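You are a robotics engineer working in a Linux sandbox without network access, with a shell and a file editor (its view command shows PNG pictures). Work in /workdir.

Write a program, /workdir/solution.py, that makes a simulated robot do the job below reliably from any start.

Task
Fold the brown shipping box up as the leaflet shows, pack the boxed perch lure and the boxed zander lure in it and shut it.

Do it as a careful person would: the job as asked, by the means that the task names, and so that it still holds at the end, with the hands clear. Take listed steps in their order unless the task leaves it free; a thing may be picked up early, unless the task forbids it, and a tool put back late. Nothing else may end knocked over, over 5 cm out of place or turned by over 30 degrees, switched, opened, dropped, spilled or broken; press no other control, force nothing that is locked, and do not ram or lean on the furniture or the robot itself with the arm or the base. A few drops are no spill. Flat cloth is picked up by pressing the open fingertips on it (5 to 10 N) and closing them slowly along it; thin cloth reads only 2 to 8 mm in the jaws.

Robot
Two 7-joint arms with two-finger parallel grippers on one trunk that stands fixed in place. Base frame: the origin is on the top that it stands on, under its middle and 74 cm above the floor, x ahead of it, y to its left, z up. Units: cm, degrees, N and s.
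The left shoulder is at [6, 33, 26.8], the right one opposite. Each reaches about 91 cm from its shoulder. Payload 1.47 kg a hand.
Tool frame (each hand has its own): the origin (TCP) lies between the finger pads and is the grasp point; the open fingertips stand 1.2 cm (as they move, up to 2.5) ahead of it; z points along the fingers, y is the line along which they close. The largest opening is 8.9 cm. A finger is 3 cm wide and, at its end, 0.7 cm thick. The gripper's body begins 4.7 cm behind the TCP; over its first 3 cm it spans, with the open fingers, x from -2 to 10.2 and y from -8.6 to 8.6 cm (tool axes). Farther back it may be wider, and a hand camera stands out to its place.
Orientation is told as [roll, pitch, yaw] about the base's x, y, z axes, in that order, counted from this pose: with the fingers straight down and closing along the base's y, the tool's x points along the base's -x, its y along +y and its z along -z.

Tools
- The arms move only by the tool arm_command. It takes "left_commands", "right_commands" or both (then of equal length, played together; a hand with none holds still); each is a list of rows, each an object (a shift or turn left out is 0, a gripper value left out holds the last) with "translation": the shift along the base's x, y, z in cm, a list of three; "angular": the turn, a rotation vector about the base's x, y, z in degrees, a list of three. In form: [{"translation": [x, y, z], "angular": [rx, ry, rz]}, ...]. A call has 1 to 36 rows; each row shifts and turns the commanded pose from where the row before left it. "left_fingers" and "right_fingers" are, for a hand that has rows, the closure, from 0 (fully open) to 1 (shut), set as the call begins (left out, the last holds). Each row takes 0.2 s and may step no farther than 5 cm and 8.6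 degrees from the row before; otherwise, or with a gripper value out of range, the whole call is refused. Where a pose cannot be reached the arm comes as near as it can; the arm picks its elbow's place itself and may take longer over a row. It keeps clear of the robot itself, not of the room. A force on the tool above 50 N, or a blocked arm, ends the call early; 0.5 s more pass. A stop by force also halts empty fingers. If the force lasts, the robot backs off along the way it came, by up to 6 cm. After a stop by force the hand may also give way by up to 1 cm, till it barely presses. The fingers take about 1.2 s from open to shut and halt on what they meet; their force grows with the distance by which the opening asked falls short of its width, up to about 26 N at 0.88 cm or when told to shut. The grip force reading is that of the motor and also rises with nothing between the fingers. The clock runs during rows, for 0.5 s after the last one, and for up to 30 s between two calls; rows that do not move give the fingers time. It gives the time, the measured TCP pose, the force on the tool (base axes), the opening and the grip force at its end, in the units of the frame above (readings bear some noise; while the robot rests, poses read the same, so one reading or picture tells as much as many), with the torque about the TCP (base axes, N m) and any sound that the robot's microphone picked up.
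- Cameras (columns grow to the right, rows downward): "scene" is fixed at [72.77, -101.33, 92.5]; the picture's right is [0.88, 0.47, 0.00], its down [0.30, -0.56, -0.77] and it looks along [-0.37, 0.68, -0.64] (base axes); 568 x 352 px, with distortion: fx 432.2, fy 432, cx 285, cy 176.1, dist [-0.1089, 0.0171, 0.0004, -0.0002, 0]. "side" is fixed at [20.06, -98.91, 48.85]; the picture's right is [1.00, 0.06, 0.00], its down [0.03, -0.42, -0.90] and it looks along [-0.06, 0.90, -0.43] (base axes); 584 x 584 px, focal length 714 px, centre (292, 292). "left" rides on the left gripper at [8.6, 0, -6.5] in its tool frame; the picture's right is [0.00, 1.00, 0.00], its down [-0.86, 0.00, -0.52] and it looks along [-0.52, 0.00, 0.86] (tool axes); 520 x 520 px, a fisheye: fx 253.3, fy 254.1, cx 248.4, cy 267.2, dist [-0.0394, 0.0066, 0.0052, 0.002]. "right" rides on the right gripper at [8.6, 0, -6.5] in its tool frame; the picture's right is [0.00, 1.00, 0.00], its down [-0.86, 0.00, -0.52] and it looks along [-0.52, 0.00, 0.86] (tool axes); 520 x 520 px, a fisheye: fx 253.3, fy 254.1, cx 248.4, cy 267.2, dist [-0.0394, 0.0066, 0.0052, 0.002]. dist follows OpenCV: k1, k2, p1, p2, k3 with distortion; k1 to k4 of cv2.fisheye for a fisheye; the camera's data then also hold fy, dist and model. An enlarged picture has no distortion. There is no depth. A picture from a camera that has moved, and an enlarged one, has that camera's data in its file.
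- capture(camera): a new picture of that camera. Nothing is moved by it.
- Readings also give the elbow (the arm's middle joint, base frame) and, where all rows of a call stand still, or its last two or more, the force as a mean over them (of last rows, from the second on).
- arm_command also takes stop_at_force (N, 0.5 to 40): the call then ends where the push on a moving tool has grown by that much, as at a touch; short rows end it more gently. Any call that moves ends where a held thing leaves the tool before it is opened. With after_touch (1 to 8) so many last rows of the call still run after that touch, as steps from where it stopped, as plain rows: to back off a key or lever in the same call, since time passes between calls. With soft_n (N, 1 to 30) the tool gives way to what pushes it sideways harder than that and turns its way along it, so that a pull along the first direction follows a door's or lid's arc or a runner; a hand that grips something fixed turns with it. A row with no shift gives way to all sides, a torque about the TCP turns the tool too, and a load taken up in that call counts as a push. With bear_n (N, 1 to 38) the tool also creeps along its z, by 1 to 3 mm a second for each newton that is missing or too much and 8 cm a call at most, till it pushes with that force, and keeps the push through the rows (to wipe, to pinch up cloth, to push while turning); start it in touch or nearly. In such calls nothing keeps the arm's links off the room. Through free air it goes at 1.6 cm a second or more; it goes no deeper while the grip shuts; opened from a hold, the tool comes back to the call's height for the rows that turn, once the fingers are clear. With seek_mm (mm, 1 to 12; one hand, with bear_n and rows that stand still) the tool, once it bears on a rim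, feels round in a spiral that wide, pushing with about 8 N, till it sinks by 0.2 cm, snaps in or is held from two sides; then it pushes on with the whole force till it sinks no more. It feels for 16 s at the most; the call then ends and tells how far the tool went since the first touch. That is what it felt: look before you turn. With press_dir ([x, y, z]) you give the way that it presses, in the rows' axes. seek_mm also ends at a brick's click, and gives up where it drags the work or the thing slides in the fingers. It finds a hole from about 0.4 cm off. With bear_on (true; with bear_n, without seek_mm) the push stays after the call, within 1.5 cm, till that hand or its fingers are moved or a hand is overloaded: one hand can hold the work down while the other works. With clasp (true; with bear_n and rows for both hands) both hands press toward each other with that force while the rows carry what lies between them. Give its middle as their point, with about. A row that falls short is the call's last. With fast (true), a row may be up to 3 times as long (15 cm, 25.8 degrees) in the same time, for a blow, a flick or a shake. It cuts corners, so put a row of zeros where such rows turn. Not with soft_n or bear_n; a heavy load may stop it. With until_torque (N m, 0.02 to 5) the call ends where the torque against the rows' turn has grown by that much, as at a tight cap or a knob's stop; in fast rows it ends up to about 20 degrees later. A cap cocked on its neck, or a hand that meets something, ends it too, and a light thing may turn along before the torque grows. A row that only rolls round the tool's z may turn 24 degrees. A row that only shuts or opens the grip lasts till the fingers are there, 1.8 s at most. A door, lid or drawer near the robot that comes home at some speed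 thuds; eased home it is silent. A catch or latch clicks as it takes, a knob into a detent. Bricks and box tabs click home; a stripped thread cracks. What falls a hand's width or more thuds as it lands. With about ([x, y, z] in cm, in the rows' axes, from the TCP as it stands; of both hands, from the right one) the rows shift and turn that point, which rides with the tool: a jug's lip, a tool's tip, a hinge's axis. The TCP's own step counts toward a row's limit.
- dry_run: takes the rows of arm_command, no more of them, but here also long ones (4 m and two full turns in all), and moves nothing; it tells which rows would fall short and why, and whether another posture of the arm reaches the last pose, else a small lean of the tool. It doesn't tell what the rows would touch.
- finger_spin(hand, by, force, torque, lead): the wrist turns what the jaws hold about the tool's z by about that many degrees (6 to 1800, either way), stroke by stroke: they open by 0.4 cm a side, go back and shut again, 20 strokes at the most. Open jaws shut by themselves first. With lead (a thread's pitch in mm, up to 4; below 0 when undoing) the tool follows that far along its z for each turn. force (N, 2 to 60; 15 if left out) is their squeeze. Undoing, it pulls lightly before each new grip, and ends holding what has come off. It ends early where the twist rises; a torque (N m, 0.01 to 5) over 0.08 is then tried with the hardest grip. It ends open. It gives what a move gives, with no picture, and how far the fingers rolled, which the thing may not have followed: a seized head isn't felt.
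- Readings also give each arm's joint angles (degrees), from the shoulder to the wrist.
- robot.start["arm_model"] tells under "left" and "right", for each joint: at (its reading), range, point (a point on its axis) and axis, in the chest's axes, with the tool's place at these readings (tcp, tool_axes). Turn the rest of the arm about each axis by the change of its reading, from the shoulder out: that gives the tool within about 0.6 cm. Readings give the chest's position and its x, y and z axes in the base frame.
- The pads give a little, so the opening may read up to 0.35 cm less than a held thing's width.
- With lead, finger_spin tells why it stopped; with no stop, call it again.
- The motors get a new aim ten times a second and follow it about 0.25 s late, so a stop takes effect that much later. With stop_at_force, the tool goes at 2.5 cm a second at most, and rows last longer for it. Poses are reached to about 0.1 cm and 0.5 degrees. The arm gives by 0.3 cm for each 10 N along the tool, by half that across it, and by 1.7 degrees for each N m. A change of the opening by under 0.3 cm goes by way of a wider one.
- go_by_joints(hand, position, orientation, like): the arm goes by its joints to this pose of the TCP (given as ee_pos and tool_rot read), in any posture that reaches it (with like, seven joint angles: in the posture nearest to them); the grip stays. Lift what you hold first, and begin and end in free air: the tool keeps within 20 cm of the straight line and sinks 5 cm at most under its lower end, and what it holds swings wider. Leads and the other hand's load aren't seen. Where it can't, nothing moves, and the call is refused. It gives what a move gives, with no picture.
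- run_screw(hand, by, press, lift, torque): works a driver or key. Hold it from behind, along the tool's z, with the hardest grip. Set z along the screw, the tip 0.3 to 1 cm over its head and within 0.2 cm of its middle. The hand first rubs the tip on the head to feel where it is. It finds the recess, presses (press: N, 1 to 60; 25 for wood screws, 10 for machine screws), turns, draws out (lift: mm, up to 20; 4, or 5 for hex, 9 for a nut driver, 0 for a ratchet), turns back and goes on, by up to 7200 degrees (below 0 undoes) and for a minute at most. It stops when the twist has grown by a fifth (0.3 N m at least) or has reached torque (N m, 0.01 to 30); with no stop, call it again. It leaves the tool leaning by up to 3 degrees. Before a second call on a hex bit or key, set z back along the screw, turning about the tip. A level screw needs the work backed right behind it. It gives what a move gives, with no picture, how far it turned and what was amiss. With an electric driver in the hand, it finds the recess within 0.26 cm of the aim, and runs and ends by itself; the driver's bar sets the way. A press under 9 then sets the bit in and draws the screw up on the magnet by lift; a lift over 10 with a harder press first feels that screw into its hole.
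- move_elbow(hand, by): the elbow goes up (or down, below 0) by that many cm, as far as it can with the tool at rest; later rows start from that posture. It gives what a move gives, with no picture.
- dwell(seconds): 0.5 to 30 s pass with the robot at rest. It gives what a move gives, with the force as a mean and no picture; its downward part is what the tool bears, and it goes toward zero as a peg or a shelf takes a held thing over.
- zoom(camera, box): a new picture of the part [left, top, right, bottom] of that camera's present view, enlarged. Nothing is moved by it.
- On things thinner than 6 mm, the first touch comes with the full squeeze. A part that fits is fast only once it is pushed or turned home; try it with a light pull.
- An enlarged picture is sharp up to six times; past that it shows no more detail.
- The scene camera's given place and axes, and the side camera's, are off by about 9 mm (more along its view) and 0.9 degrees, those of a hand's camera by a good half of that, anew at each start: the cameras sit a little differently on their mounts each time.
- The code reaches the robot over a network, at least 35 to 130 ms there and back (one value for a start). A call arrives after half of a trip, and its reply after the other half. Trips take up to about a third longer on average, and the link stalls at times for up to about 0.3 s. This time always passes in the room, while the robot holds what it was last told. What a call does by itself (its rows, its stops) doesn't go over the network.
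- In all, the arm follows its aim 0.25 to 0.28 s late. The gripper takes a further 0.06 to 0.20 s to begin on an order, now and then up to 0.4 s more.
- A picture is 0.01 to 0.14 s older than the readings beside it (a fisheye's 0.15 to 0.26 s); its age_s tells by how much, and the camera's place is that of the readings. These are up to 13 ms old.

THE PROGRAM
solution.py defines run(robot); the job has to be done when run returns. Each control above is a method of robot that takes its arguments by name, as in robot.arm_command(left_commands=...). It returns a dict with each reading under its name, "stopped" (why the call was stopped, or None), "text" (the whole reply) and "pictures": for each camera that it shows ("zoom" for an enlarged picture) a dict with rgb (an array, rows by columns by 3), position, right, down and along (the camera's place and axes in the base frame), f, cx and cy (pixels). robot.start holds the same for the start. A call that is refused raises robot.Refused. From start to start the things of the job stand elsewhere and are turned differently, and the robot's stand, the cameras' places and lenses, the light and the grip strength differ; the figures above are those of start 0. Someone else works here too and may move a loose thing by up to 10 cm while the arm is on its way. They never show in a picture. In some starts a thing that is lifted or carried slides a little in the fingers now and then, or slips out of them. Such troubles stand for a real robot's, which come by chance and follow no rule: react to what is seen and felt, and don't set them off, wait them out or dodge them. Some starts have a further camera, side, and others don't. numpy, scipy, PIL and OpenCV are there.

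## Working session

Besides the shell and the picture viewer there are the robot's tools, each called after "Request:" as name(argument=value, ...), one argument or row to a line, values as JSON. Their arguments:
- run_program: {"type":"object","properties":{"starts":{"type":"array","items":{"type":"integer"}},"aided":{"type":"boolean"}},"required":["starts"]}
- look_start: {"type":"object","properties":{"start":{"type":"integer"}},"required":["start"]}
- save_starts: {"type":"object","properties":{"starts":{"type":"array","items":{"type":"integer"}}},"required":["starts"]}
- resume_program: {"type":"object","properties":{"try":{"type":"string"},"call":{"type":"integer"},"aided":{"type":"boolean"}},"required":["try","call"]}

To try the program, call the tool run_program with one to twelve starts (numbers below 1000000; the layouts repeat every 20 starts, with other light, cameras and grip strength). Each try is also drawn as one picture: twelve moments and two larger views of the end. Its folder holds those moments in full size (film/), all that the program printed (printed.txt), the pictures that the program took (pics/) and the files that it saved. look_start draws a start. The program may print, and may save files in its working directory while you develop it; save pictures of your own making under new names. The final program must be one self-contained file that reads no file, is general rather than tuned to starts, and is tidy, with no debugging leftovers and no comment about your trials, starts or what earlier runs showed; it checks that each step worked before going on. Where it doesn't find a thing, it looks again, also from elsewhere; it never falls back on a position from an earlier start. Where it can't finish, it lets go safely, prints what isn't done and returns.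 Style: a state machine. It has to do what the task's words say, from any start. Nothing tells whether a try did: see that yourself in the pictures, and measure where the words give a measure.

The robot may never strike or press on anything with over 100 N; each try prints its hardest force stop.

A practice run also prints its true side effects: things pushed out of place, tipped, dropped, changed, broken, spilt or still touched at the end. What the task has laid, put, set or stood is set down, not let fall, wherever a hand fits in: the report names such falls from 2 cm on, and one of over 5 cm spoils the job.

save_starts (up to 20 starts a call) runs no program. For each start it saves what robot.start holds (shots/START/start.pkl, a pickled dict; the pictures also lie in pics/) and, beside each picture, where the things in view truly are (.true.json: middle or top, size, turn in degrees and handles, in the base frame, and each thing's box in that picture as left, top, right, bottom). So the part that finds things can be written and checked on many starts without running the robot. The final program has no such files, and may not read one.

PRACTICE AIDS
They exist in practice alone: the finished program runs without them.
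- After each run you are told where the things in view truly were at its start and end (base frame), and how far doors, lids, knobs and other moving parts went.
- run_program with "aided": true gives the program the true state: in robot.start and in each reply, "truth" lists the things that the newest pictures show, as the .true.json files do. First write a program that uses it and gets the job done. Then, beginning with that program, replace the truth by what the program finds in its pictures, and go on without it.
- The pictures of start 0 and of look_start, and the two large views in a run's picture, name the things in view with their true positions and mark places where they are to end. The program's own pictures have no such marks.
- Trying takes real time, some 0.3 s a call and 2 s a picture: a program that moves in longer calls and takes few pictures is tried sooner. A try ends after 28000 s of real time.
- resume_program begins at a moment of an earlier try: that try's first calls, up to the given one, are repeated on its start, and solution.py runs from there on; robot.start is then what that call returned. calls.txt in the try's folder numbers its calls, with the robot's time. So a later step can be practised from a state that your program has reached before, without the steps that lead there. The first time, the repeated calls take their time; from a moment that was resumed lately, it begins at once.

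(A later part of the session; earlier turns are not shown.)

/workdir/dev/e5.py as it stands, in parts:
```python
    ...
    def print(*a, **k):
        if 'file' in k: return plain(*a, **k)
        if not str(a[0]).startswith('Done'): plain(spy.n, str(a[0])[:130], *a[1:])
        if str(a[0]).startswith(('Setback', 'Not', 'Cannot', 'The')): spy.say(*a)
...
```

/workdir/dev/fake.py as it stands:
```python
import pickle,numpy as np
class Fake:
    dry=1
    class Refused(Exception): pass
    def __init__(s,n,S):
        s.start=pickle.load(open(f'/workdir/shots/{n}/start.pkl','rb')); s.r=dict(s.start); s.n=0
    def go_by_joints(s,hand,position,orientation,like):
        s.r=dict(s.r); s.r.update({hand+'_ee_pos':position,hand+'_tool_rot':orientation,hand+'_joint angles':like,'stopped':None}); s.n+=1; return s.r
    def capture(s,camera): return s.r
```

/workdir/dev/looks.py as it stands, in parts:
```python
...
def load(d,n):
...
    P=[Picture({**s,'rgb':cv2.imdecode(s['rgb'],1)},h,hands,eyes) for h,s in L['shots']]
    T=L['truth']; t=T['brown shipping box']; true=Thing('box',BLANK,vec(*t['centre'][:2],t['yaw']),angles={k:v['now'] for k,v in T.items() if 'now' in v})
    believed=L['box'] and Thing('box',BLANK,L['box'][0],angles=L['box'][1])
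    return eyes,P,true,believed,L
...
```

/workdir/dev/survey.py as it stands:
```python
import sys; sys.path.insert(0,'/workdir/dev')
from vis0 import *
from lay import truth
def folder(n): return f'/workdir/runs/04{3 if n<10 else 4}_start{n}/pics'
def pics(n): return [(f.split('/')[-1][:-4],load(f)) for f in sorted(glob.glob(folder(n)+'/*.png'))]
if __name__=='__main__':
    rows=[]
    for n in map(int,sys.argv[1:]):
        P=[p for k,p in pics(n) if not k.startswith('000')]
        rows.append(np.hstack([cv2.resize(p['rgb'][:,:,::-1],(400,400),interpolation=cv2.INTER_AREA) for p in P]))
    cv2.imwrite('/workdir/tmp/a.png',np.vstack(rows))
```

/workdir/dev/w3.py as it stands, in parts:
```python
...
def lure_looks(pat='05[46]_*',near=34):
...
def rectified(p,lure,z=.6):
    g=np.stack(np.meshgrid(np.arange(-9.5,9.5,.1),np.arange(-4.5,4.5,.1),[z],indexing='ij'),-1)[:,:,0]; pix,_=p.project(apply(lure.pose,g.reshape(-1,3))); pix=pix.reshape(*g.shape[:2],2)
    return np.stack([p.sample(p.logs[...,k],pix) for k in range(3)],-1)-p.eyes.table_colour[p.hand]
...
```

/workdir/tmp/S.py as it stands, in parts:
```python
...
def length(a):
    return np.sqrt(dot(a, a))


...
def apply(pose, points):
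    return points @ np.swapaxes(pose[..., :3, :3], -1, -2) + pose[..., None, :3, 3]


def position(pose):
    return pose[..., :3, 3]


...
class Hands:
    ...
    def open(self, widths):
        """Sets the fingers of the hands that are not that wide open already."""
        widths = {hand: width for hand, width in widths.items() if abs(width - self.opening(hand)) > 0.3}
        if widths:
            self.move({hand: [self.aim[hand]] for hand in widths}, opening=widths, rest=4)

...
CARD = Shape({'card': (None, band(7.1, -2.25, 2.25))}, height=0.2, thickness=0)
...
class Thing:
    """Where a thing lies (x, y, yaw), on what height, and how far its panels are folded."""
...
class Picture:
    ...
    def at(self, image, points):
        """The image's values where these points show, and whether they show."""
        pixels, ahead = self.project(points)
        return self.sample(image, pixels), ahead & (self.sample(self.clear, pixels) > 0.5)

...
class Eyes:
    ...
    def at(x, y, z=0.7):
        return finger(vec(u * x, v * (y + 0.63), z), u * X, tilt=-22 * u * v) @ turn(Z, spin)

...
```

```bash
cd /workdir/dev; cat src/f_survey.py src/i_job.py; cat w3.py; cat /workdir/tmp/dA.txt
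```

```text
# ---------------------------------------------------------------- mapping the table

def disc(radius):
    return cv2.getStructuringElement(cv2.MORPH_ELLIPSE, (2 * radius + 1,) * 2)


def hull(cells):
    result = np.zeros(MAP_SHAPE, np.uint8)
    if cells.any():
        cv2.fillConvexPoly(result, cv2.convexHull(np.argwhere(cells)[:, ::-1].astype(np.int32)), 1)
    return result > 0


def map_table(eyes, pictures, things, walled):
    """The table is the convex patch of its own colour round the robot's feet.

    The wall at one end looks much like it, and a lamp tints the other end.
    """
    outward = -walled * MAP[..., 1]
    bare = ndimage.binary_opening(eyes.evidence('table', pictures, 0, np.clip(outward / 400, 0, 0.15)) > 0.3, disc(1)) & (outward > -46)
    feet = segment_distance(MAP, SHOULDER['left'] * (1, 1, 0), SHOULDER['right'] * (1, 1, 0)) < 6
    labels = ndimage.label(bare | feet | things)[0]
    return hull((labels == labels[feet][0]) & (bare | feet))


def map_leaflet(pictures, free):
    """The leaflet stands on, or hides, the largest patch of cells that the pictures show as covered with print."""
    printed = np.zeros(MAP_SHAPE, bool)
    for picture in pictures:
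        lines = cv2.dilate(cv2.morphologyEx(picture.bright, cv2.MORPH_BLACKHAT, disc(3)), disc(2))
        values, shown = picture.at(lines * cv2.erode(picture.clear, disc(4), borderValue=0), MAP)
        printed |= shown & free & (values > 0.17)
    labels, count = ndimage.label(ndimage.binary_dilation(printed, disc(5)))
    sizes = np.bincount(labels[printed], minlength=count + 1)
    return ndimage.binary_dilation(hull(printed & (labels == sizes.argmax()) & (sizes.max() > 60)), np.ones((1, 7)))


def chart(room, eyes, pictures, box, board):
    """Enters the table's edge, the leaflet, the board, the wall and the shelves into the room's maps.

    The board lies at the end of the table that meets the wall. At the other end, shelves stand beside its rear half.
    """
    things, walled = box.footprint(3) | board.footprint(3), np.sign(board.place[1])
    table = map_table(eyes, pictures, things, walled)
    feet = np.min([length((MAP - shoulder)[..., :2]) for shoulder in SHOULDER.values()], 0) < 11
    room.off_table = signed_distance(table)
    middle = ndimage.binary_erosion(table, disc(2)) & (np.abs(MAP[..., 1]) < 44)
    room.tall = signed_distance(map_leaflet(pictures, middle & ~things & ~feet))
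    room.low, room.leaning = signed_distance(board.footprint()), -0.42 * walled * X
    frontward, outward = walled * MAP[..., 0], -walled * MAP[..., 1]
    end = np.median(np.where(table, outward, 0).max(1)[table.any(1)])
    shelves = (outward > max(end - 1, 39)) & (frontward < frontward[table].max() - 43)
    wall = max(room.span[int(walled < 0)], np.max(-outward[room.low < 0]) + 4.5)
    room.enclose(*(wall, 65)[::int(walled)], shelves)
# ---------------------------------------------------------------- the job

class Crew(Rehearsal):
    """Plays a recipe with the robot's hands."""

    def __init__(self, job, plan, thing):
        super().__init__(thing)
        self.job, self.hands = job, job.hands
        self.hand = dict(zip((WORKER, HELPER), plan.hands))
        self.asked = self.held_at = None

    def begin(self, *poses, **openings):
        self.move({role: [pose] for role, pose in zip(self.hand, poses)}, step=1.5)

    def move(self, ways, opening=None, **options):
        self.asked = next(iter(ways.values()))[-1]
        return self.hands.move({self.hand[role]: self.thing.pose @ np.array(way) for role, way in ways.items()},
                               opening={self.hand[role]: width for role, width in (opening or {}).items()}, **options)

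    def hold(self, pose, force):
        super().hold(pose, force)
        self.job.confirm(self.thing, self.hand[WORKER])
        self.held_at = position(self.hands.pose(self.hand[HELPER]))

    def land(self, role, pose, force):
        self.move({role: [backed(pose, -0.6)]}, step=0.15, stop_at_force=2)
        self.bear(role, force, rest=7, bear_on=True)
        if self.hands.force(self.hand[role])[2] < force / 2:
            raise Setback('the finger found nothing to bear on')

    def bear(self, role, force, **options):
        hand = self.hand[role]
        self.hands.move({hand: [self.hands.aim[hand]]}, bear_n=force, press_dir=[0, 0, -1], **options)

    def pinch(self, pose, thinnest, thickest):
        super().pinch(pose, thinnest, thickest)
        if not thinnest < self.hands.opening(self.hand[WORKER]) < thickest:
            raise Setback('the jaws did not close on what they should')

    def let_up(self, pose):
        self.bear(HELPER, 5, rest=4)
        super().let_up(pose)

    def wait(self, seconds):
        self.hands.wait(seconds)

    def push(self, direction):
        return self.hands.force(self.hand[WORKER]) @ self.thing.pose[:3, :3] @ direction

    def resisted(self, direction, force):
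        return self.push(direction) > force

    def clicked(self):
        return 'click' in self.hands.heard

    def yielded(self):
        """How far the holding hand has given way."""
        return (position(self.hands.pose(self.hand[HELPER])) - self.held_at) @ self.thing.pose[:3, :3]

    def shortfall(self):
        return position(np.linalg.inv(self.thing.pose) @ self.hands.aim[self.hand[WORKER]]) - position(self.asked)


TABLE = Thing('table', BOARD, np.zeros(3))
SURVEY = [((33, 19, 29), (1, 0, 0), 0), ((30, 15, 29), (-0.9, -0.44, 0), -28)]


class Job:
    """The state machine: each state is a method that returns the next one."""

    def __init__(self, robot):
        self.hands = Hands(robot)
        self.room = Room(self.hands)
        self.eyes = Eyes(self.hands)
        self.planner = Planner(self.hands, self.room)
        self.stages, self.step, self.plan = stages(), None, None
        self.box, self.board, self.arrived = None, None, False
        self.lures, self.packed = {}, set()
        self.seen, self.carrier, self.grip, self.postures = False, None, None, {}
        self.tries, self.looks = Counter(), 0

    def run(self):
        state = self.survey
        while state:
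            try:
                state = state()
            except Setback as setback:
                print(f'Setback: {setback}.')
                for hand in setback.hands:
                    self.planner.shun(hand, self.postures[hand])
                state = self.recover
            except Stuck as reason:
                print(f'Cannot go on: {reason}.')
                state = self.finish

    def count(self, what, limit):
        self.tries[what] += 1
        if self.tries[what] > limit:
            raise Stuck(f'too many tries to {what}')

    def is_done(self, step):
        if step.lure:
            return step.lure in self.packed
        return step.sound in self.hands.heard and all(low <= self.box.angles.get(panel, 0) <= high
                                                      for panel, (low, high) in step.limits.items())

    def left_to_do(self):
        stages = [[step for step in stage if not (self.box and self.is_done(step))] for stage in self.stages]
        return [stage for stage in stages if stage]

    # ------------------------------------------------------------ states

    def survey(self):
        """Looks the table over with both hands and finds the blank, the board, the leaflet and the table's edge."""
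        self.count('survey the table', 3)
        pictures = []
        for point, out, lean in SURVEY:
            left, right = (finger(vec(*point) * (1, side, 1), unit(vec(*out) * (1, side, 1)), lean) for side in (1, -1))
            self.approach(self.planner.cast([partial(stand_by, pose=left, helper=right)], TABLE, ['left']))
            pictures += self.eyes.look()
        box = self.eyes.calibrate(pictures)
        board = box and self.eyes.best(self.eyes.search(Thing('box', BOARD), pictures, ~box.footprint(1)), pictures, 0)
        if not board:
            raise Setback('the blank and the board were not both found')
        self.box, self.board = box, board
        self.lures = {name: Thing(name, CARD, board.place, BOARD_TOP) for name in ('perch', 'zander')}
        chart(self.room, self.eyes, pictures, self.box, self.board)
        self.planner.lay_grid(self.box.place[2])
        return self.choose

    def choose(self):
        """Picks the next step that can be done with the box where it is."""
        stages = self.left_to_do()
        if not stages:
            return self.finish
        self.step = stages[0][0]
        if self.carrier:
            self.plan = self.carrying(self.step.recipes, self.box) if self.grip == GRIPS[0] else None
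            return self.put if self.plan else self.set_aside
        if self.step.lure and not self.seen:
            return self.find_lure
        if self.step.lure and self.planner.straight_pick(self.step, self.lures[self.step.lure], self.box):
            return self.pick
        for needed in (0.4 if self.arrived else ROOMY, 0):
            options = [(self.planner.plan(step, self.box, needed), step) for step in stages[0]]
            self.plan, self.step = max(options, key=lambda option: option[0].score if option[0] else -np.inf)
            if self.plan:
                self.arrived = False
                return self.pick if self.step.lure else self.fold
            relocation = self.planner.relocation(stages, self.box, ROOMY * bool(needed))
            if relocation:
                return partial(self.relocate, *relocation)
        raise Stuck('there is no place for the box where the arms can do the next step')

    def relocate(self, plan, place, last):
        self.count('move the box', 30)
        self.step = None
        plan.recipe(self.prepare(plan, self.box))
        self.box.place, self.arrived = place, last
        return self.examine

    def fold(self):
        self.count(self.step.name, 7)
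        self.plan.recipe(self.prepare(self.plan, self.box))
        self.box.angles.update(self.step.leaves)
        return self.examine

    def examine(self):
        """Finds the box again and measures the panels of the step just tried."""
        pictures = self.eyes.look()
        box = self.eyes.find(self.box, pictures)
        if box is None:
            return self.look_again
        self.box = box
        if self.step and self.step.states:
            self.box, lead = self.eyes.measure(box, pictures, self.step.states)
            if self.looks < 2 and lead < (3 if self.is_done(self.step) else 8):
                self.box = box
                return self.look_again
            self.report(self.step)
        self.step, self.looks = None, 0
        return self.choose

    def look_again(self):
        self.looks += 1
        if self.looks > 8:
            raise Stuck('the box is nowhere to be seen')
        self.view(self.box)
        return self.examine

    def find_lure(self):
        """Looks where the lure was last, from one side after another, and then round the box and the board."""
        name = self.step.lure
        self.count(f'find the {name} lure', 20)
        self.view((self.lures[name], self.lures[name], self.box, self.board)[self.looks % 4])
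        self.looks += 1
        return self.check_lure

    def check_lure(self):
        """Tells whether the lure lies in the box and, if it does not, how it can be picked up."""
        lure = self.eyes.find(self.lures[self.step.lure], self.eyes.look())
        if lure is None:
            return self.find_lure
        self.lures[lure.name], self.looks = lure, 0
        inside = (np.abs(apply(np.linalg.inv(self.box.pose) @ lure.pose, CARD.outlines[0])) < (9.6, 7, 3.5)).all()
        self.room.low = signed_distance(self.board.footprint() | lure.footprint(1) & ~inside)
        if inside:
            self.packed.add(lure.name)
            self.report(self.step)
            return self.choose
        picks = {hand: self.planner.cast(either_way(pick_case, grip=GRIPS[0]), lure, [hand], ROOMY) for hand in SIDE}
        self.step.hands, self.seen = [hand for hand in SIDE if picks[hand]] or SIDE, True
        return self.choose

    def pick(self):
        """Picks the lure up, if need be with a grip that serves only to bring it into better reach."""
        self.count(self.step.name, 10)
        lure = self.lures[self.step.lure]
        awkward = (self.planner.cast(either_way(pick_case, grip=grip), lure, needed=needed) for needed in (0.8, 0) for grip in GRIPS)
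        plan = self.planner.straight_pick(self.step, lure, self.box) or next(filter(None, awkward), None)
        if plan is None:
            raise Stuck(f'no hand reaches the {lure.name} lure')
        crew = self.prepare(plan, lure)
        self.carrier, self.grip = plan.hands[0], plan.recipe.keywords['grip']
        plan.recipe(crew)
        return self.choose

    def put(self):
        """Looks how far the lure has slid in the fingers, and sets it down in the box."""
        crew = self.prepare(self.plan, self.box)
        held = self.held()
        seen = self.eyes.fit(held, self.eyes.look(self.carrier), reaches=(2.5, 1.5, 0.7, 0.4))
        slid = (position(seen.pose) - position(held.pose)) @ self.box.pose[:3, 0]
        if abs(slid) > 2.8:
            return self.set_aside
        self.plan.recipe(crew, slid=np.clip(slid, -1.2, 1.2))
        self.let_go()
        return self.check_lure

    def set_aside(self, anywhere=False):
        """Sets the lure down on the table, at a spot from where it can go straight into the box."""
        lure = self.lures[self.step.lure]
        for spot in [*self.planner.free_spots(lure, self.box)[:150:2], lure]:
            plan = self.carrying(either_way(put_case, grip=self.grip), spot)
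            if plan and (anywhere or spot is lure or self.planner.straight_pick(self.step, spot, self.box)):
                self.approach(plan)
                plan.recipe(Crew(self, plan, spot))
                self.let_go()
                return self.check_lure
        raise Stuck(f'there is no place to set the {lure.name} lure down')

    def recover(self):
        """Lifts the hands, notes whether a lure is still held and looks at the box anew."""
        self.count('recover', 30)
        self.hands.wait(0.5)
        if self.carrier and abs(self.hands.opening(self.carrier) - CASE[1]) > 0.4:
            self.let_go()
        self.seen = False
        self.withdraw()
        return self.examine if self.box else self.survey

    def finish(self):
        try:
            if self.carrier:
                self.step = self.left_to_do()[0][0]
                self.set_aside(anywhere=True)
            self.withdraw()
        except (Setback, Stuck) as setback:
            print(f'The hands could not be cleared: {setback}.')
        left = [step.name for stage in self.left_to_do() for step in stage]
        print(f'Not done: {"; ".join(left)}.' if left else 'The box is folded, packed and shut.')

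    # ------------------------------------------------------------ what the states share

    def report(self, step):
        print(f'{"Done" if self.is_done(step) else "Not done yet"}: {step.name}.')
        if not self.is_done(step):
            self.planner.failed.append((step.name, self.box.place))

    def carrying(self, recipes, thing):
        return self.planner.cast(recipes, thing, [self.carrier], loaded={self.carrier: [self.hands.joints(self.carrier)]})

    def held(self):
        """The lure where it would be if it sat in the fingers as gripped."""
        pose = self.hands.pose(self.carrier) @ np.linalg.inv(case_grip(1, self.grip))
        yaw = math.degrees(math.atan2(pose[1, 0], pose[0, 0]))
        return Thing(self.left_to_do()[0][0].lure, CARD, vec(*pose[:2, 3], yaw), pose[2, 3])

    def let_go(self):
        """Notes that the lure has left the hand, under which it is to be looked for."""
        lure = self.held()
        self.lures[lure.name] = replace(lure, level=0.3)
        self.carrier, self.seen = None, False

    def withdraw(self):
        for hand in SIDE:
            pose = self.hands.aim[hand] = self.hands.pose(hand)
            if hand != self.carrier and 0.15 < self.hands.opening(hand) < CASE[1] + 0.4:
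                self.hands.open({hand: self.hands.opening(hand) + 2})
            for _ in range(8 * (pose[2, 3] < 16)):
                with suppress(OutOfReach):
                    self.hands.move({hand: [shift((17 - pose[2, 3]) * Z) @ pose]}, step=1.2)
                    break

    def view(self, thing):
        """Brings a hand's camera over a thing, each time from another side."""
        self.tries['views'] += 1
        workers = [hand for hand in SIDE if hand != self.carrier]
        for offsets, turned in itertools.product(((2, -5), (9, -13)), (0, 45, -45, 90)):
            outs = [turn(Z, 70 * self.tries['views'] + turned + side)[:3, 0] for side in (0, 180)]
            recipes = [partial(stand_by, pose=finger(offset * out + 20 * Z, out)) for offset in offsets for out in outs]
            plan = self.planner.cast(recipes, thing, workers, 0.5)
            if plan:
                return self.approach(plan)
        raise Setback('no hand can be brought to look there')

    def confirm(self, thing, *cameras):
        """Takes a last look before a thing is touched."""
        pictures = self.eyes.look(*cameras)
        found = self.eyes.find(thing, pictures)
        if found is None and cameras and self.eyes.quality(thing, pictures)[1] < 25:
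            return
        if found is None:
            raise Setback(f'the {thing.name} is not to be seen')
        change = wrap(found.place - thing.place)
        distance = length(change * (1, 1, 0.3))
        thing.place, thing.level = thing.place + change * (0.6 if distance < 0.6 else 1), found.level
        if distance > 2:
            raise Setback(f'the {thing.name} has moved')

    def prepare(self, plan, thing):
        """Brings the hands to where a plan begins, checks that it can be played and gives the crew to play it."""
        self.approach(plan)
        self.hands.check_reach(dict(zip(plan.hands, plan.ways)))
        self.confirm(thing)
        return Crew(self, plan, thing)

    def approach(self, plan):
        """Takes both hands to where a plan begins, one after the other, parking them first if they are in each other's way."""
        if plan is None:
            raise Setback('the arms cannot reach there')
        self.postures = dict(zip(plan.hands, plan.joints))
        widths = {hand: width for hand, width in zip(plan.hands, plan.openings) if hand != self.carrier}
        goals = [(hand, joints, pose) for hand, joints, pose in zip(plan.hands, plan.joints, plan.poses)]
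        parks = [(hand, joints, None) for hand in SIDE if hand != self.carrier for joints in self.planner.parking(hand)[::2]]
        detours = [[]] + [[park] for park in parks] + [[a, b] for a, b in itertools.permutations(parks, 2) if a[0] != b[0]]
        for detour, order in itertools.product(detours, (goals, goals[::-1])):
            at, legs = {hand: self.hands.joints(hand) for hand in SIDE}, []
            for n, (hand, joints, pose) in enumerate(detour + order):
                clearance = partial(self.clearance, hand, at[OTHER[hand]])
                if np.abs(joints - at[hand]).max() < 1.5:
                    continue
                if n <= len(detour) and mutual_room(arm_balls(hand, joints), arm_balls(OTHER[hand], at[OTHER[hand]]), False) < 0:
                    break
                waypoints = hand == self.carrier and route(at[hand], joints, partial(clearance, gently=True)) or route(at[hand], joints, clearance)
                if waypoints is None:
                    break
                legs.append((hand, waypoints, pose))
                at[hand] = joints
            else:
                self.hands.open({hand: min(width, self.hands.opening(hand)) for hand, width in widths.items()})
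                for leg in legs:
                    travel(self.hands, *leg)
                return self.hands.open(widths)
        raise Setback('no free way was found for the arms')

    def clearance(self, hand, other_joints, joints, gently=False):
        """How clear an arm on its way is of the room, the table, the other arm and the box.

        A lure that is carried `gently` stays low, level and over the table.
        """
        room, balls = self.planner.arm_room(hand, joints)
        low, radius, tool = balls[..., WRIST_AND_HAND, :], RADIUS[WRIST_AND_HAND], tool_pose(hand, joints)
        if hand == self.carrier:
            low = np.concatenate([low, apply(tool, vec((5.5, 0, 2), (-5.5, 0, 2)))], -2)
            radius = np.r_[radius, 2, 2]
        gaps = low[..., 2] - 3.5
        if self.box:
            gaps = np.minimum(gaps, cKDTree(apply(self.box.pose, BLANK.surface(self.box.angles)[0])).query(low)[0] - 1)
        rooms = [room, (gaps - radius).min(-1), mutual_room(balls, arm_balls(OTHER[hand], other_joints), False)]
        if gently:
            rooms += [20 - tool[..., 2, 3], 20 * (-0.93 - tool[..., 2, 2] - self.grip[1] / 250), -3 - on_map(self.room.off_table, position(tool))]
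        return np.stack(rooms, -1)


def run(robot):
    Job(robot).run()
"""colour statistics of the lure cards, the case's frame and the surroundings"""
from looks import *
def lure_looks(pat='05[46]_*',near=34):
    for d in sorted(glob.glob('/workdir/runs/'+pat)):
        d=d.split('/')[-1]
        for f in sorted(glob.glob(f'/workdir/runs/{d}/look*.pkl'))[2:]:
            L=pickle.load(open(f,'rb'))
            if not L['step'] or 'lure' not in L['step']: continue
            n=int(f[-7:-4]); eyes,P,true,believed,L=load(d,n)
            for name in ('perch','zander'):
                t=L['truth'].get(f'boxed {name} lure')
                if not t: continue
                lure=Thing(name,CARD,vec(*t['centre'][:2],t['yaw']),t['centre'][2]-1)
                Q=[p for p in P if length(position(p.pose)-position(lure.pose))<near and p.at(p.clear,apply(lure.pose,CARD.marks))[1].mean()>.6]
                if Q: yield d,n,eyes,P,Q,lure,true,L
def rectified(p,lure,z=.6):
    g=np.stack(np.meshgrid(np.arange(-9.5,9.5,.1),np.arange(-4.5,4.5,.1),[z],indexing='ij'),-1)[:,:,0]; pix,_=p.project(apply(lure.pose,g.reshape(-1,3))); pix=pix.reshape(*g.shape[:2],2)
    return np.stack([p.sample(p.logs[...,k],pix) for k in range(3)],-1)-p.eyes.table_colour[p.hand]
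if __name__=='__main__':
    rows=[]; last={}
    for d,n,eyes,P,Q,lure,true,L in lure_looks():
        if lure.name!=sys.argv[1] or last.get(d,0)>=(3 if d[-2:] not in('29','15') else 5): continue
        key=np.round(position(Q[0].pose)/4).tolist()
        if last.get(d+'k')==key: continue
        last[d+'k']=key; last[d]=last.get(d,0)+1
        c=rectified(Q[0],lure); rgb=np.clip(np.exp(c)*170,0,255).astype('u1')[...,::-1].copy(); cv2.putText(rgb,f'{d[-2:]}:{n}',(2,12),0,.4,(255,255,255))
        col=lambda v:cv2.applyColorMap(np.clip(v,0,255).astype('u1'),2)
        rows.append(np.vstack([rgb,col((c[...,1]-c[...,2])*400),col(100+(c[...,0]-c[...,1])*500)]))
    print(len(rows)); sheet(rows[:21],cols=21)
   SHORT left [  4.    8.8  71.3 142.7  -0.2  23.1 -36.2] [180. 180. 180. 180. 180. 180. 180.] [0.2 0.6 2.4] [ 0. -0.  0.] 3 5
16 cpu 177s robot 1065s calls 387 pics 118 rs:r! <<Setback: the left hand cannot go there.>> <<Not done yet: raise the right side.>> rs:r! SLIDE:r!(18,3,99) ls:r rfei:l! lfei:r! SLIDE:l(24,12,169) lbei:r!! SLIDE:l(21,-6,19) rbei:l! fw:r! SLIDE:r(12,15,-71) f:l SLIDE:r(27,15,169) SLIDE:l(12,-15,-101) rw:r SLIDE:l(30,18,149) lw:r SLIDE:r(27,-3,179) bw:r pick:r pl:r pick:r zl:r l:r <<The box is folded, packed and shut.>> 
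     {}
5 cpu 251s robot 1044s calls 386 pics 117 rs:l! SLIDE:r!(21,6,86) ls:r SLIDE:r(27,15,156) lfei:l lbei:r! SLIDE:r(24,-3,-4) rbei:l!! SLIDE:r(24,3,-14) rfei:r! SLIDE:r(30,9,146) fw:l SLIDE:r(18,24,-124) rw:r lw:l SLIDE:l!(36,21,146) f:r SLIDE:l(27,3,176) bw:r pick:r! pl:r! pick:r! zl:r! SLIDE:r(27,-6,-174) l:r <<The box is folded, packed and shut.>> 
     {'room': (-0.5, 'pack the zander lure', False)}
   SHORT left [-29.  -14.3  72.2 155.7  26.7  31.6 173.2] [-33.4 -11.3  76.5 156.2  23.5  28.5 175.6] [ 0.   0.  -0.9] [0. 0. 0.] 7 9
   SHORT right [-170.6  -13.4   74.8  156.1 -153.6  -30.2  139.5] [-178.7  -11.7   83.4  156.1 -154.3  -27.6  140.5] [ 0.  0. -1.] [0. 0. 0.] 8 9
13 cpu 271s robot 1217s calls 451 pics 140 DRAG:l(18,-6,14) DRAG:l(21,0,14) rs:l SLIDE:r(30,18,164) ls:l SLIDE:r(30,15,164) lfei:l SLIDE:l(39,15,104) rfei:l SLIDE:l!(24,12,-36) rbei:l! SLIDE:l!(30,12,144) lbei:r! SLIDE:r(30,6,154) fw:l <<Setback: the left hand cannot go there.>> <<Not done yet: fold the front wall.>> fw:l SLIDE:r(15,18,-116) rw:r lw:l SLIDE:l!(36,21,144) f:r SLIDE:l(24,0,-6) bw:l pick:r! pl:r! pick:r! <<Setback: the right hand cannot go there.>> pick:r! zl:r! SLIDE:r(27,-6,-176) l:r <<The box is folded, packed and shut.>> 
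     {'joint': (-1.1, 'fold the front wall', True)}
```

```bash
cd /workdir/dev; cat looks.py; cat hook.py; cat build.sh; cat ed.py
```

```text
import os; os.environ['OMP_NUM_THREADS']=os.environ['OPENBLAS_NUM_THREADS']='1'
from offline import *
import re
np.set_printoptions(precision=1,suppress=True,linewidth=200)
class Rb:
    def __init__(s,r): s.start=r
def load(d,n):
    L=pickle.load(open(f'/workdir/runs/{d}/look{n:03d}.pkl','rb')); hands=Hands(Rb(L['reading'])); eyes=Eyes(hands)
    eyes.certainty=np.eye(12)*100; eyes.errors=dict(L['errors']); eyes.table_colour=L['colour']
    P=[Picture({**s,'rgb':cv2.imdecode(s['rgb'],1)},h,hands,eyes) for h,s in L['shots']]
    T=L['truth']; t=T['brown shipping box']; true=Thing('box',BLANK,vec(*t['centre'][:2],t['yaw']),angles={k:v['now'] for k,v in T.items() if 'now' in v})
    believed=L['box'] and Thing('box',BLANK,L['box'][0],angles=L['box'][1])
    return eyes,P,true,believed,L
def inspections(pat):
    for f in sorted(glob.glob(f'/workdir/runs/{pat}/log.txt')):
        lines=open(f).read().split('\n')
        for a,b in zip(lines,lines[1:]):
            if ' measure ' in b and ' look' in a: yield f.split('/')[-2],int(re.search(r'look(\d+)',a)[1]),b.split('measure')[1]
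def sheet(ims,fn='/workdir/tmp/a.png',cols=2):
    while len(ims)%cols: ims.append(ims[0]*0)
    cv2.imwrite(fn,np.vstack([np.hstack(ims[i:i+cols]) for i in range(0,len(ims),cols)]))
if __name__=='__main__':
    for d,n,m in inspections('05[34]*'):
        v=re.findall(r'(-?\d+)/(-?\d+)',m)
        if any(abs(int(a)-int(b))>7 for a,b in v): print(d,n,m)
import pickle, time, os
np.set_printoptions(precision=1, suppress=True, linewidth=200)
CHEAT = True
NAMES = {'lid flap': 'flap', 'right lid wing': 'right wing', 'left lid wing': 'left wing'}
def short(n): return n if n in ('lid', 'flap') else ''.join(w[0] for w in n.split())
class Spy:
    def __init__(s, robot):
        s.r, s.start, s.Refused, s.truth, s.n, s.job, s.clock = robot, robot.start, robot.Refused, {}, 0, None, 0
        s.log = open('log.txt', 'w'); s.note(robot.start); s.last = robot.start; s.looks = 0; s.frame = np.eye(4)
    def note(s, r):
        s.clock = r.get('clock', s.clock)
        for t in r.get('truth') or []:
            n = t['name'].replace('brown shipping box ', ''); s.truth[NAMES.get(n, n)] = t
    def say(s, *a): print(f'{s.n:3d} {s.clock:5.0f}', *a, file=s.log, flush=True)
    def angles(s): return {n: t['now'] for n, t in s.truth.items() if 'now' in t}
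    def place(s, n='brown shipping box'): t = s.truth[n]; return vec(*t['centre'][:2], t['yaw'])
    def __getattr__(s, tool):
        def call(**k):
            before = s.last
            try: r = getattr(s.r, tool)(**k)
            except s.Refused as e: s.n += 1; s.say(tool, 'REFUSED', e, *[f'{a}={np.round(v, 1).tolist()}' for a, v in k.items() if a in ('position', 'orientation', 'like')]); s.refused = k; raise
            s.n += 1; s.note(r)
            if tool in ('arm_command', 'go_by_joints', 'dwell'):
                hs = [h for h in SIDE if h + '_commands' in k or k.get('hand') == h or tool == 'dwell']; out = ''
                frame = np.linalg.inv(s.frame); s.last = r
                for h in SIDE:
                    F = frame[:3, :3] @ vec(*r[h + '_force']); pose = shift(vec(*r[h + '_ee_pos']))
                    pose[:3, :3] = Rotation.from_euler('xyz', r[h + '_tool_rot'], degrees=True).as_matrix(); o = float(np.clip(r[h + '_opening'], 0, 8.9))
                    tip = position(frame @ backed(pose @ FINGERS_DOWN, -tip_ahead(o)))
                    if h in hs and tool != 'dwell' or length(F) > 2.5: out += f' {h[0]}{"*" * (h in hs)} tip{tip} F{F} o{o:.1f}'
                    if tool == 'arm_command' and h in hs:
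                        q0, q1 = vec(*before[h + '_joint angles']), vec(*r[h + '_joint angles']); way = [tool_pose(h, q0)]
                        for row in k[h + '_commands']: way.append(moved(way[-1], vec(*row['translation']), vec(*row.get('angular', [0, 0, 0]))))
                        if r['stopped']: way = [way[0], tool_pose(h, q1)]
                        dev = np.abs(follow(h, q0[None], way[::3] + way[-1:])[0, -1] - q1).max()
                        if dev > 6: out += f' DEV{dev:.0f} q{np.round(q1).astype(int)} mutual{ball_gaps(arm_balls(h, q0), arm_balls(OTHER[h], vec(*r[OTHER[h] + "_joint angles"])), slice(0, 12)).min():.1f}'
                    if tool == 'go_by_joints' and h in hs: out += f' q{np.round(r[h + "_joint angles"]).astype(int)} dq{np.abs(vec(*r[h + "_joint angles"]) - k["like"]).max():.0f}'
                extra = [l for l in r['text'].split('\n') if not l.startswith(('left_', 'right_', 'chest', 'clock', 'truth')) and len(l) < 400 and l.strip()]
                s.say(tool[:3], *[f'{a}={k[a]}' for a in ('stop_at_force', 'bear_n') if a in k], out, r.get('heard') or '', *[e[:150] for e in extra[:4] if 'allow a turn' not in e] * (bool(r['stopped']) and 'as was asked' not in r['stopped'] or 'reach' in r['text']), '(touch)' * ('as was asked' in str(r['stopped'])))
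            if tool == 'dry_run' and 'fall short' in r['text']: s.say('dry_run', r['text'][:500])
            return r
        return call
def watched(robot):
    spy = Spy(robot); job = spy.job = Job(spy); look, measure, prepare, find = job.eyes.look, job.eyes.measure, job.prepare, job.eyes.find
    def state():
        lures = ' '.join(f'{n[0]}{np.round(spy.truth[k]["centre"], 1).tolist()}{spy.truth[k]["yaw"]:.0f}' for n in ('perch', 'zander') if (k := f'boxed {n} lure') in spy.truth and job.step and job.step.lure)
        return f'{spy.place()} ' + ' '.join(f'{short(n)}={a:.0f}' for n, a in sorted(spy.angles().items()) if abs(a) > 1.5) + ' ' + lures if 'brown shipping box' in spy.truth else ''
    def my_look(*cameras):
        P = look(*cameras); spy.looks += 1
        shots = [(p.hand, {k: (cv2.imencode('.png', np.asarray(v))[1] if k == 'rgb' else v) for k, v in p.shot.items()}) for p in P]
        pickle.dump(dict(shots=shots, reading={k: v for k, v in job.hands.reading.items() if k != 'pictures'}, truth=dict(spy.truth), errors=dict(job.eyes.errors), colour=job.eyes.table_colour,
                         box=job.box and (job.box.place, dict(job.box.angles)), step=job.step and job.step.name, call=spy.n, carrier=job.carrier), open(f'look{spy.looks:03d}.pkl', 'wb'))
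        spy.say(f'look{spy.looks}', state()); return P
    def my_measure(thing, P, states):
        got, lead = measure(thing, P, states); true = spy.angles(); off = max(abs(got.angles[n] - true.get(n, got.angles[n])) for n in states[0])
        line = 'measure ' + ' '.join(f'{short(n)} {got.angles[n]:.0f}/{true.get(n, np.nan):.0f}' for n in states[0]) + f' lead {lead:.0f}' + ' OFF' * (off > 8); spy.say(line)
        if off > 8: print('   ', line)
        return got, lead
    def my_find(thing, P):
        got = find(thing, P); n = 'brown shipping box' if thing.shape is BLANK else f'boxed {thing.name} lure'
        if n not in spy.truth: spy.say('find', thing.name, got and got.place, 'no truth'); return got
        true = replace(thing, place=spy.place(n), level=0 if thing.shape is BLANK else spy.truth[n]['centre'][2] - 1)
        if got is None: spy.say('LOST', thing.name, 'true quality %.2f %d' % job.eyes.quality(true, P)); bad = True
        else:
            e = wrap(got.place - true.place); e[2] = e[2] if thing.shape is BLANK else (e[2] + 90) % 180 - 90; bad = length(e[:2]) > .6 or abs(e[2]) > 3
            spy.say('track', thing.name, 'moved', wrap(got.place - thing.place), 'error', e, f'{got.level - true.level:.1f}', 'quality %.2f %d' % job.eyes.quality(got, P), 'BIG' * bool(length(e[:2]) > .4 or abs(e[2]) > 1.6))
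        if CHEAT and bad and thing.shape is CARD:
            spy.say('CHEATED'); true.place[2] = thing.place[2] + (true.place[2] - thing.place[2] + 90) % 180 - 90; return true
        return got
    def my_prepare(plan, thing):
        if plan:
            f = getattr(plan.recipe, 'func', plan.recipe).__name__
            rank = [i for i, r in enumerate(job.step.recipes) if r is plan.recipe] if job.step else ''
            line = f'PLAY {f} {job.step.name if job.step else ""} {rank} {plan.hands[0]} {"".join("!" if j[5] < 0 else "." for j in plan.joints)} at {thing.place} score {plan.score:.1f} cpu {time.process_time():.0f}'
            spy.say(line); spy.frame = thing.pose
        return prepare(plan, thing)
    job.eyes.look, job.eyes.measure, job.prepare, job.eyes.find = my_look, my_measure, my_prepare, my_find
    if spy.clock > 5:
        search = job.eyes.search
        for c in ('left', 'right', 'scene'): job.hands.call('capture', camera=c)
        job.withdraw()
        def my_search(thing, *a): return search(thing.changed(**spy.angles()) if thing.shape is BLANK and job.box is None else thing, *a)
        job.eyes.search = my_search; job.hands.heard = 'click' * (spy.angles().get('wall top', 0) > 79)
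        job.packed = {n for n in ('perch', 'zander') if f'boxed {n} lure' in spy.truth and length(spy.place(f'boxed {n} lure')[:2] - spy.place()[:2]) < 6}
    global print
    plain = print
    def print(*a, **k):
        if 'file' in k: return plain(*a, **k)
        if not str(a[0]).startswith('Done'): plain(spy.n, str(a[0])[:130], *a[1:])
        if str(a[0]).startswith(('Setback', 'Not', 'Cannot', 'The')): spy.say(*a)
    return spy, job
LIMIT = 8
def ADJUST(job): pass
def run(robot):
    spy, job = watched(robot); count = job.count; ADJUST(job)
    def limited(what, limit):
        if job.tries['recover'] + len(job.planner.failed) >= LIMIT: raise Stuck('dev limit')
        count(what, limit)
    job.count = limited
    try: job.run(); job.eyes.look()
    except Exception:
        import traceback; spy.say(traceback.format_exc()); print('CRASH', traceback.format_exc()[-500:])
#!/bin/bash
cd /workdir; python3 - "$@" <<'P'
import sys,glob
open('solution.py','w').write('\n\n'.join(open(f).read().strip('\n')+'\n' for f in sorted(glob.glob('dev/src/*.py'))+sys.argv[1:]))
P
python3 -m py_compile solution.py && wc -l solution.py
def sub(p,*pairs):
    p='/workdir/dev/src/'+p; s=open(p).read()
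    for a,b in pairs:
        assert s.count(a)==1,(p,a,s.count(a)); s=s.replace(a,b)
    open(p,'w').write(s)
def between(p,start,end,new):
    p='/workdir/dev/src/'+p; s=open(p).read(); i=s.index(start); j=s.index(end,i) if end else len(s)
    open(p,'w').write(s[:i]+new+s[j:])
```

```bash
cd /workdir/dev; cat > w4.py <<'E'
"""benchmark of the lure finder"""
from w3 import *
import offline
G=sys.modules['offline'].__dict__
def cases():
    f='/workdir/tmp/lurecases.pkl'
    if os.path.exists(f): return pickle.load(open(f,'rb'))
    out=[]; last={}
    for d,n,eyes,P,Q,lure,true,L in lure_looks():
        key=(np.round(position(Q[0].pose)/3).tolist(),np.round(lure.place).tolist())
        if last.get(d+lure.name)==key: continue
        last[d+lure.name]=key; out.append((d,n,lure.name,lure.place,lure.level))
    pickle.dump(out,open(f,'wb')); return out
if __name__=='__main__':
    C=cases(); print(len(C))
    rs=np.random.RandomState(0); rows=[]
    for d,n,name,place,level in C:
        eyes,P,true,believed,L=load(d,n); lure=Thing(name,CARD,place,level)
        Q=[p for p in P if p.at(p.clear,apply(lure.pose,CARD.marks))[1].mean()>.6]
        st=[]
        for p in Q[:1] if len(Q)==1 else [min(Q,key=lambda p:length(position(p.pose)-position(lure.pose)))]:
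            c=rectified(p,lure); x,y=np.meshgrid(np.arange(-9.5,9.5,.1),np.arange(-4.5,4.5,.1),indexing='ij')
            ins=(np.abs(x)<6.8)&(np.abs(y)<2)&((np.abs(x)>6.3)|(np.abs(y)>1.6)); ring=((np.abs(x)>7.5)|(np.abs(y)>2.6))&(np.abs(x)<8)&(np.abs(y)<3.1)
            f=lambda m:np.r_[np.percentile((c[...,1]-c[...,2])[m],[15,50,85]),np.percentile((c[...,0]-c[...,1])[m],[15,50,85])]
            print(d[-9:],n,name[0],'lv%.1f'%level,'d%.0f'%length(position(p.pose)-position(lure.pose)),'in',np.round(f(ins)*100).astype(int),'ring',np.round(f(ring)*100).astype(int))
E
python3 w4.py > /workdir/tmp/o.txt; head -1 /workdir/tmp/o.txt; grep ' z ' /workdir/tmp/o.txt | head -40;  grep ' p ' /workdir/tmp/o.txt | awk 'NR%2==0' | head -24; cat offline.py
```

```text
123
4_start15 45 z lv0.9 d28 in [33 43 62 13 16 18] ring [14 18 25 10 12 16]
4_start15 46 z lv0.9 d22 in [40 52 63 14 17 20] ring [13 15 23  9 11 15]
4_start15 49 z lv0.9 d28 in [34 42 61 13 16 18] ring [14 18 25 10 12 16]
4_start15 50 z lv0.9 d20 in [25 33 56 10 16 18] ring [15 20 37 11 13 21]
4_start15 51 z lv0.9 d24 in [27 35 54 10 16 18] ring [13 17 38 10 12 21]
4_start15 52 z lv0.9 d29 in [32 40 58 11 16 18] ring [16 21 29 10 13 17]
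4_start15 53 z lv0.9 d20 in [26 33 57 10 16 18] ring [15 20 39 11 14 21]
4_start15 54 z lv0.9 d24 in [26 35 53 10 15 18] ring [13 17 38 10 12 21]
4_start15 55 z lv0.9 d29 in [37 52 58 12 16 18] ring [12 14 23  9 10 14]
4_start15 56 z lv0.9 d20 in [26 33 56 11 16 18] ring [15 20 38 11 14 21]
4_start15 57 z lv9.2 d12 in [-3 11 46  2 10 16] ring [-1  2 26  0  3 22]
4_start15 58 z lv0.3 d25 in [11 23 38  8 13 17] ring [ 0  5 18 -5  7 17]
6_start20 3 z lv0.9 d31 in [18 42 56  8 16 19] ring [10 14 18 10 12 14]
6_start20 6 z lv0.9 d23 in [15 33 39 13 19 21] ring [ 6 29 38 10 18 23]
6_start20 13 z lv0.9 d31 in [15 37 54 11 18 21] ring [20 24 36 14 17 23]
6_start20 16 z lv0.9 d22 in [15 32 40 13 19 21] ring [ 7 29 37 10 18 23]
6_start20 19 z lv0.9 d27 in [14 29 42 12 18 21] ring [11 28 33 12 18 21]
6_start22 3 z lv0.9 d29 in [30 42 53 13 16 17] ring [15 20 27 11 14 18]
6_start22 6 z lv0.9 d25 in [43 54 69 16 19 20] ring [18 26 31 13 16 19]
6_start22 7 z lv0.9 d31 in [39 51 60 14 16 18] ring [17 21 28 12 14 16]
6_start22 8 z lv0.9 d25 in [19 30 53 14 17 20] ring [15 28 39 12 17 22]
6_start22 9 z lv0.9 d31 in [24 34 56 12 16 18] ring [16 21 34 12 14 20]
6_start22 12 z lv0.9 d30 in [28 41 53 10 14 17] ring [13 16 21 10 12 15]
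6_start22 17 z lv0.9 d23 in [33 46 59 13 17 19] ring [15 19 23 11 13 16]
6_start22 18 z lv0.9 d26 in [22 43 55 10 16 19] ring [15 20 24 11 14 16]
6_start22 20 z lv0.9 d29 in [26 46 55 12 16 18] ring [16 20 26 11 14 16]
6_start22 21 z lv0.9 d22 in [18 28 59 11 16 18] ring [12 19 30 11 14 20]
6_start22 22 z lv0.9 d26 in [10 17 37  8 13 19] ring [11 23 31 10 16 21]
6_start22 23 z lv0.9 d30 in [34 45 59 13 17 18] ring [17 22 34 12 14 18]
6_start22 24 z lv0.9 d22 in [ 44  68 105  17  21  24] ring [16 25 40 11 16 21]
6_start22 25 z lv0.9 d22 in [39 52 63 16 19 20] ring [17 25 32 13 15 19]
6_start22 26 z lv0.9 d30 in [34 44 59 14 17 18] ring [19 24 31 12 16 18]
6_start22 27 z lv0.9 d22 in [ 43  68 105  17  21  23] ring [16 26 40 11 16 22]
6_start22 28 z lv0.9 d18 in [43 59 82 18 21 23] ring [16 24 37 12 15 22]
6_start23 3 z lv0.9 d31 in [30 49 56 14 18 20] ring [13 24 26 11 15 17]
6_start23 4 z lv0.9 d23 in [36 52 61 15 18 20] ring [13 17 24 11 13 16]
6_start23 5 z lv0.9 d26 in [26 47 57 10 17 19] ring [ 9 13 18  8 11 13]
6_start23 7 z lv0.9 d31 in [37 53 64 13 18 19] ring [16 20 24 12 14 16]
6_start23 10 z lv0.9 d23 in [35 51 62 15 18 20] ring [13 18 25 11 13 16]
6_start23 11 z lv0.9 d26 in [21 45 56 10 16 19] ring [ 9 14 18  5 11 14]
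4_start15 46 p lv0.9 d20 in [  6  10  18 -28 -17 -12] ring [15 20 38 10 13 21]
4_start15 48 p lv0.3 d24 in [ -2   0   6 -13  -4   0] ring [11 23 41 13 19 32]
4_start15 58 p lv0.3 d24 in [ -2   0   6 -13  -4   1] ring [12 23 39 12 17 31]
6_start20 7 p lv14.1 d13 in [-3  0 22 -9 -3  4] ring [ 0 11 64 -8  5 37]
6_start20 16 p lv0.9 d21 in [  7  17  23 -30 -26  -6] ring [18 23 31 13 16 20]
6_start20 18 p lv14.1 d13 in [ -1   3  36 -17  -7   5] ring [ 0 15 56 -5  3 32]
6_start22 3 p lv0.9 d29 in [  9  15  18 -28 -22 -13] ring [12 15 21  7 11 15]
6_start22 7 p lv0.9 d29 in [  7  11  14 -22 -17  -9] ring [12 16 26  9 12 16]
6_start22 9 p lv0.9 d29 in [  2   7  14 -23 -10  -4] ring [12 16 38 10 13 22]
6_start22 17 p lv0.9 d21 in [  4   8  13 -21 -12  -6] ring [12 24 34 11 16 21]
6_start22 20 p lv0.9 d30 in [  5   8  16 -26 -13  -7] ring [11 20 30  9 14 17]
6_start22 22 p lv0.9 d25 in [  1   7  12 -19 -12  -4] ring [15 23 39 12 16 22]
6_start22 24 p lv0.9 d20 in [ 12  19  26 -23 -15 -11] ring [14 25 33  9 15 20]
6_start22 26 p lv0.9 d30 in [  6  11  20 -31 -15  -7] ring [ 9 20 28  9 14 18]
6_start22 28 p lv0.9 d16 in [  6  10  24 -17 -11  -5] ring [12 27 38  9 16 22]
6_start23 5 p lv13.8 d13 in [ -3  14  23 -29 -18  -1] ring [ 2 16 41  4 12 20]
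6_start23 10 p lv0.9 d21 in [ 10  17  23 -31 -25 -10] ring [16 21 27 13 15 18]
6_start27 3 p lv0.9 d30 in [  4   8  13 -23 -15  -7] ring [11 16 29 10 13 18]
6_start27 5 p lv13.3 d13 in [ -2   5  16 -27  -6  -1] ring [-1  5 26  1  5 15]
6_start27 11 p lv0.9 d21 in [  7  12  18 -28 -18  -7] ring [15 21 35 11 15 22]
6_start29 4 p lv0.9 d21 in [  3  14  22 -30 -21  -7] ring [16 21 27 12 14 17]
6_start29 7 p lv0.3 d25 in [  1   8  13 -21 -12  -5] ring [17 23 28 15 19 22]
6_start29 15 p lv0.3 d25 in [  6  10  16 -24 -12  -7] ring [ 7 15 21 10 13 18]
6_start30 9 p lv13.4 d14 in [ -5   0  16 -25 -13  -7] ring [-3  4 34 -4  1 13]
import sys,json,glob,pickle,time,importlib,numpy as np,cv2
sys.path.insert(0,'/workdir/dev')
import survey
src='\n\n'.join(open(f).read() for f in sorted(glob.glob('/workdir/dev/src/*.py')))
open('/workdir/tmp/S.py','w').write(src); sys.path.insert(0,'/workdir/tmp')
import S
from S import *
from fake import Fake
def survey_setup(n):
    """pictures of the survey run with a stand-in for the readings"""
    R=Fake(n,S); hands=Hands(R); room=Room(hands); eyes=Eyes(hands); eyes.errors={h:np.zeros(6) for h in SIDE}
    P=[(k,p) for k,p in survey.pics(n) if not k.startswith('000')]
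    out=[]
    for i,(pt,d,lean) in enumerate((((33,19,29),(1,0,0),0),((30,15,29),(-.9,-.44,0),-28))):
        r=dict(R.start)
        for h in SIDE:
            pose=finger(vec(*pt)*(1,SIDE[h],1),unit(vec(*d)*(1,SIDE[h],1)),lean)
            r[h+'_ee_pos']=position(pose); r[h+'_tool_rot']=Rotation.from_matrix((pose@FINGERS_DOWN)[:3,:3]).as_euler('xyz',degrees=True); r[h+'_joint angles']=joints_for(h,pose,35,1)
        hands.reading=r
        for k,p in P[2*i:2*i+2]: out.append(Picture(p,k[4:],hands,eyes))
    eyes.learn_table_colour(out)
    return hands,room,eyes,out
def draw(picture,things,s=1):
    im=np.clip(np.asarray(picture.shot['rgb'])[:,:,::-1]*1.4,0,255).astype('u1'); im[picture.clear==0]//=2; im[picture.clear==0,0]+=60
    im=cv2.resize(im,None,fx=s,fy=s,interpolation=cv2.INTER_CUBIC)
    for t in things:
        e=Edges(t,picture,0.35); a=e.agreement()
        for p,k,o in zip(e.pixels+e.rim[:,None]*e.normals,a,e.outward):
            cv2.circle(im,tuple(np.round((p+.5)*s-.5).astype(int).tolist()),1,((0,255,0) if o else (255,255,0)) if k>0 else (0,0,255),-1)
    return im
def true_box(T):
    b=T['brown shipping box']; c=vec(*b['centre'][:2]); yaw=b['yaw']; num=den=0
    for name,(u,v) in {'left side':(-12.45,0),'right side':(12.45,0),'inner wall':(0,-16.45),'lid':(0,18.9),'lid flap':(0,27.7)}.items():
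        t=T.get('brown shipping box '+name)
        if t and t['centre'][2]<0.3:
            d=vec(*t['centre'][:2])-c; w=u*u+v*v; num+=w*wrap(math.degrees(math.atan2(d[1],d[0])-math.atan2(v,u))-yaw); den+=w
    return vec(*c,yaw+(num/den if den else 0))
```

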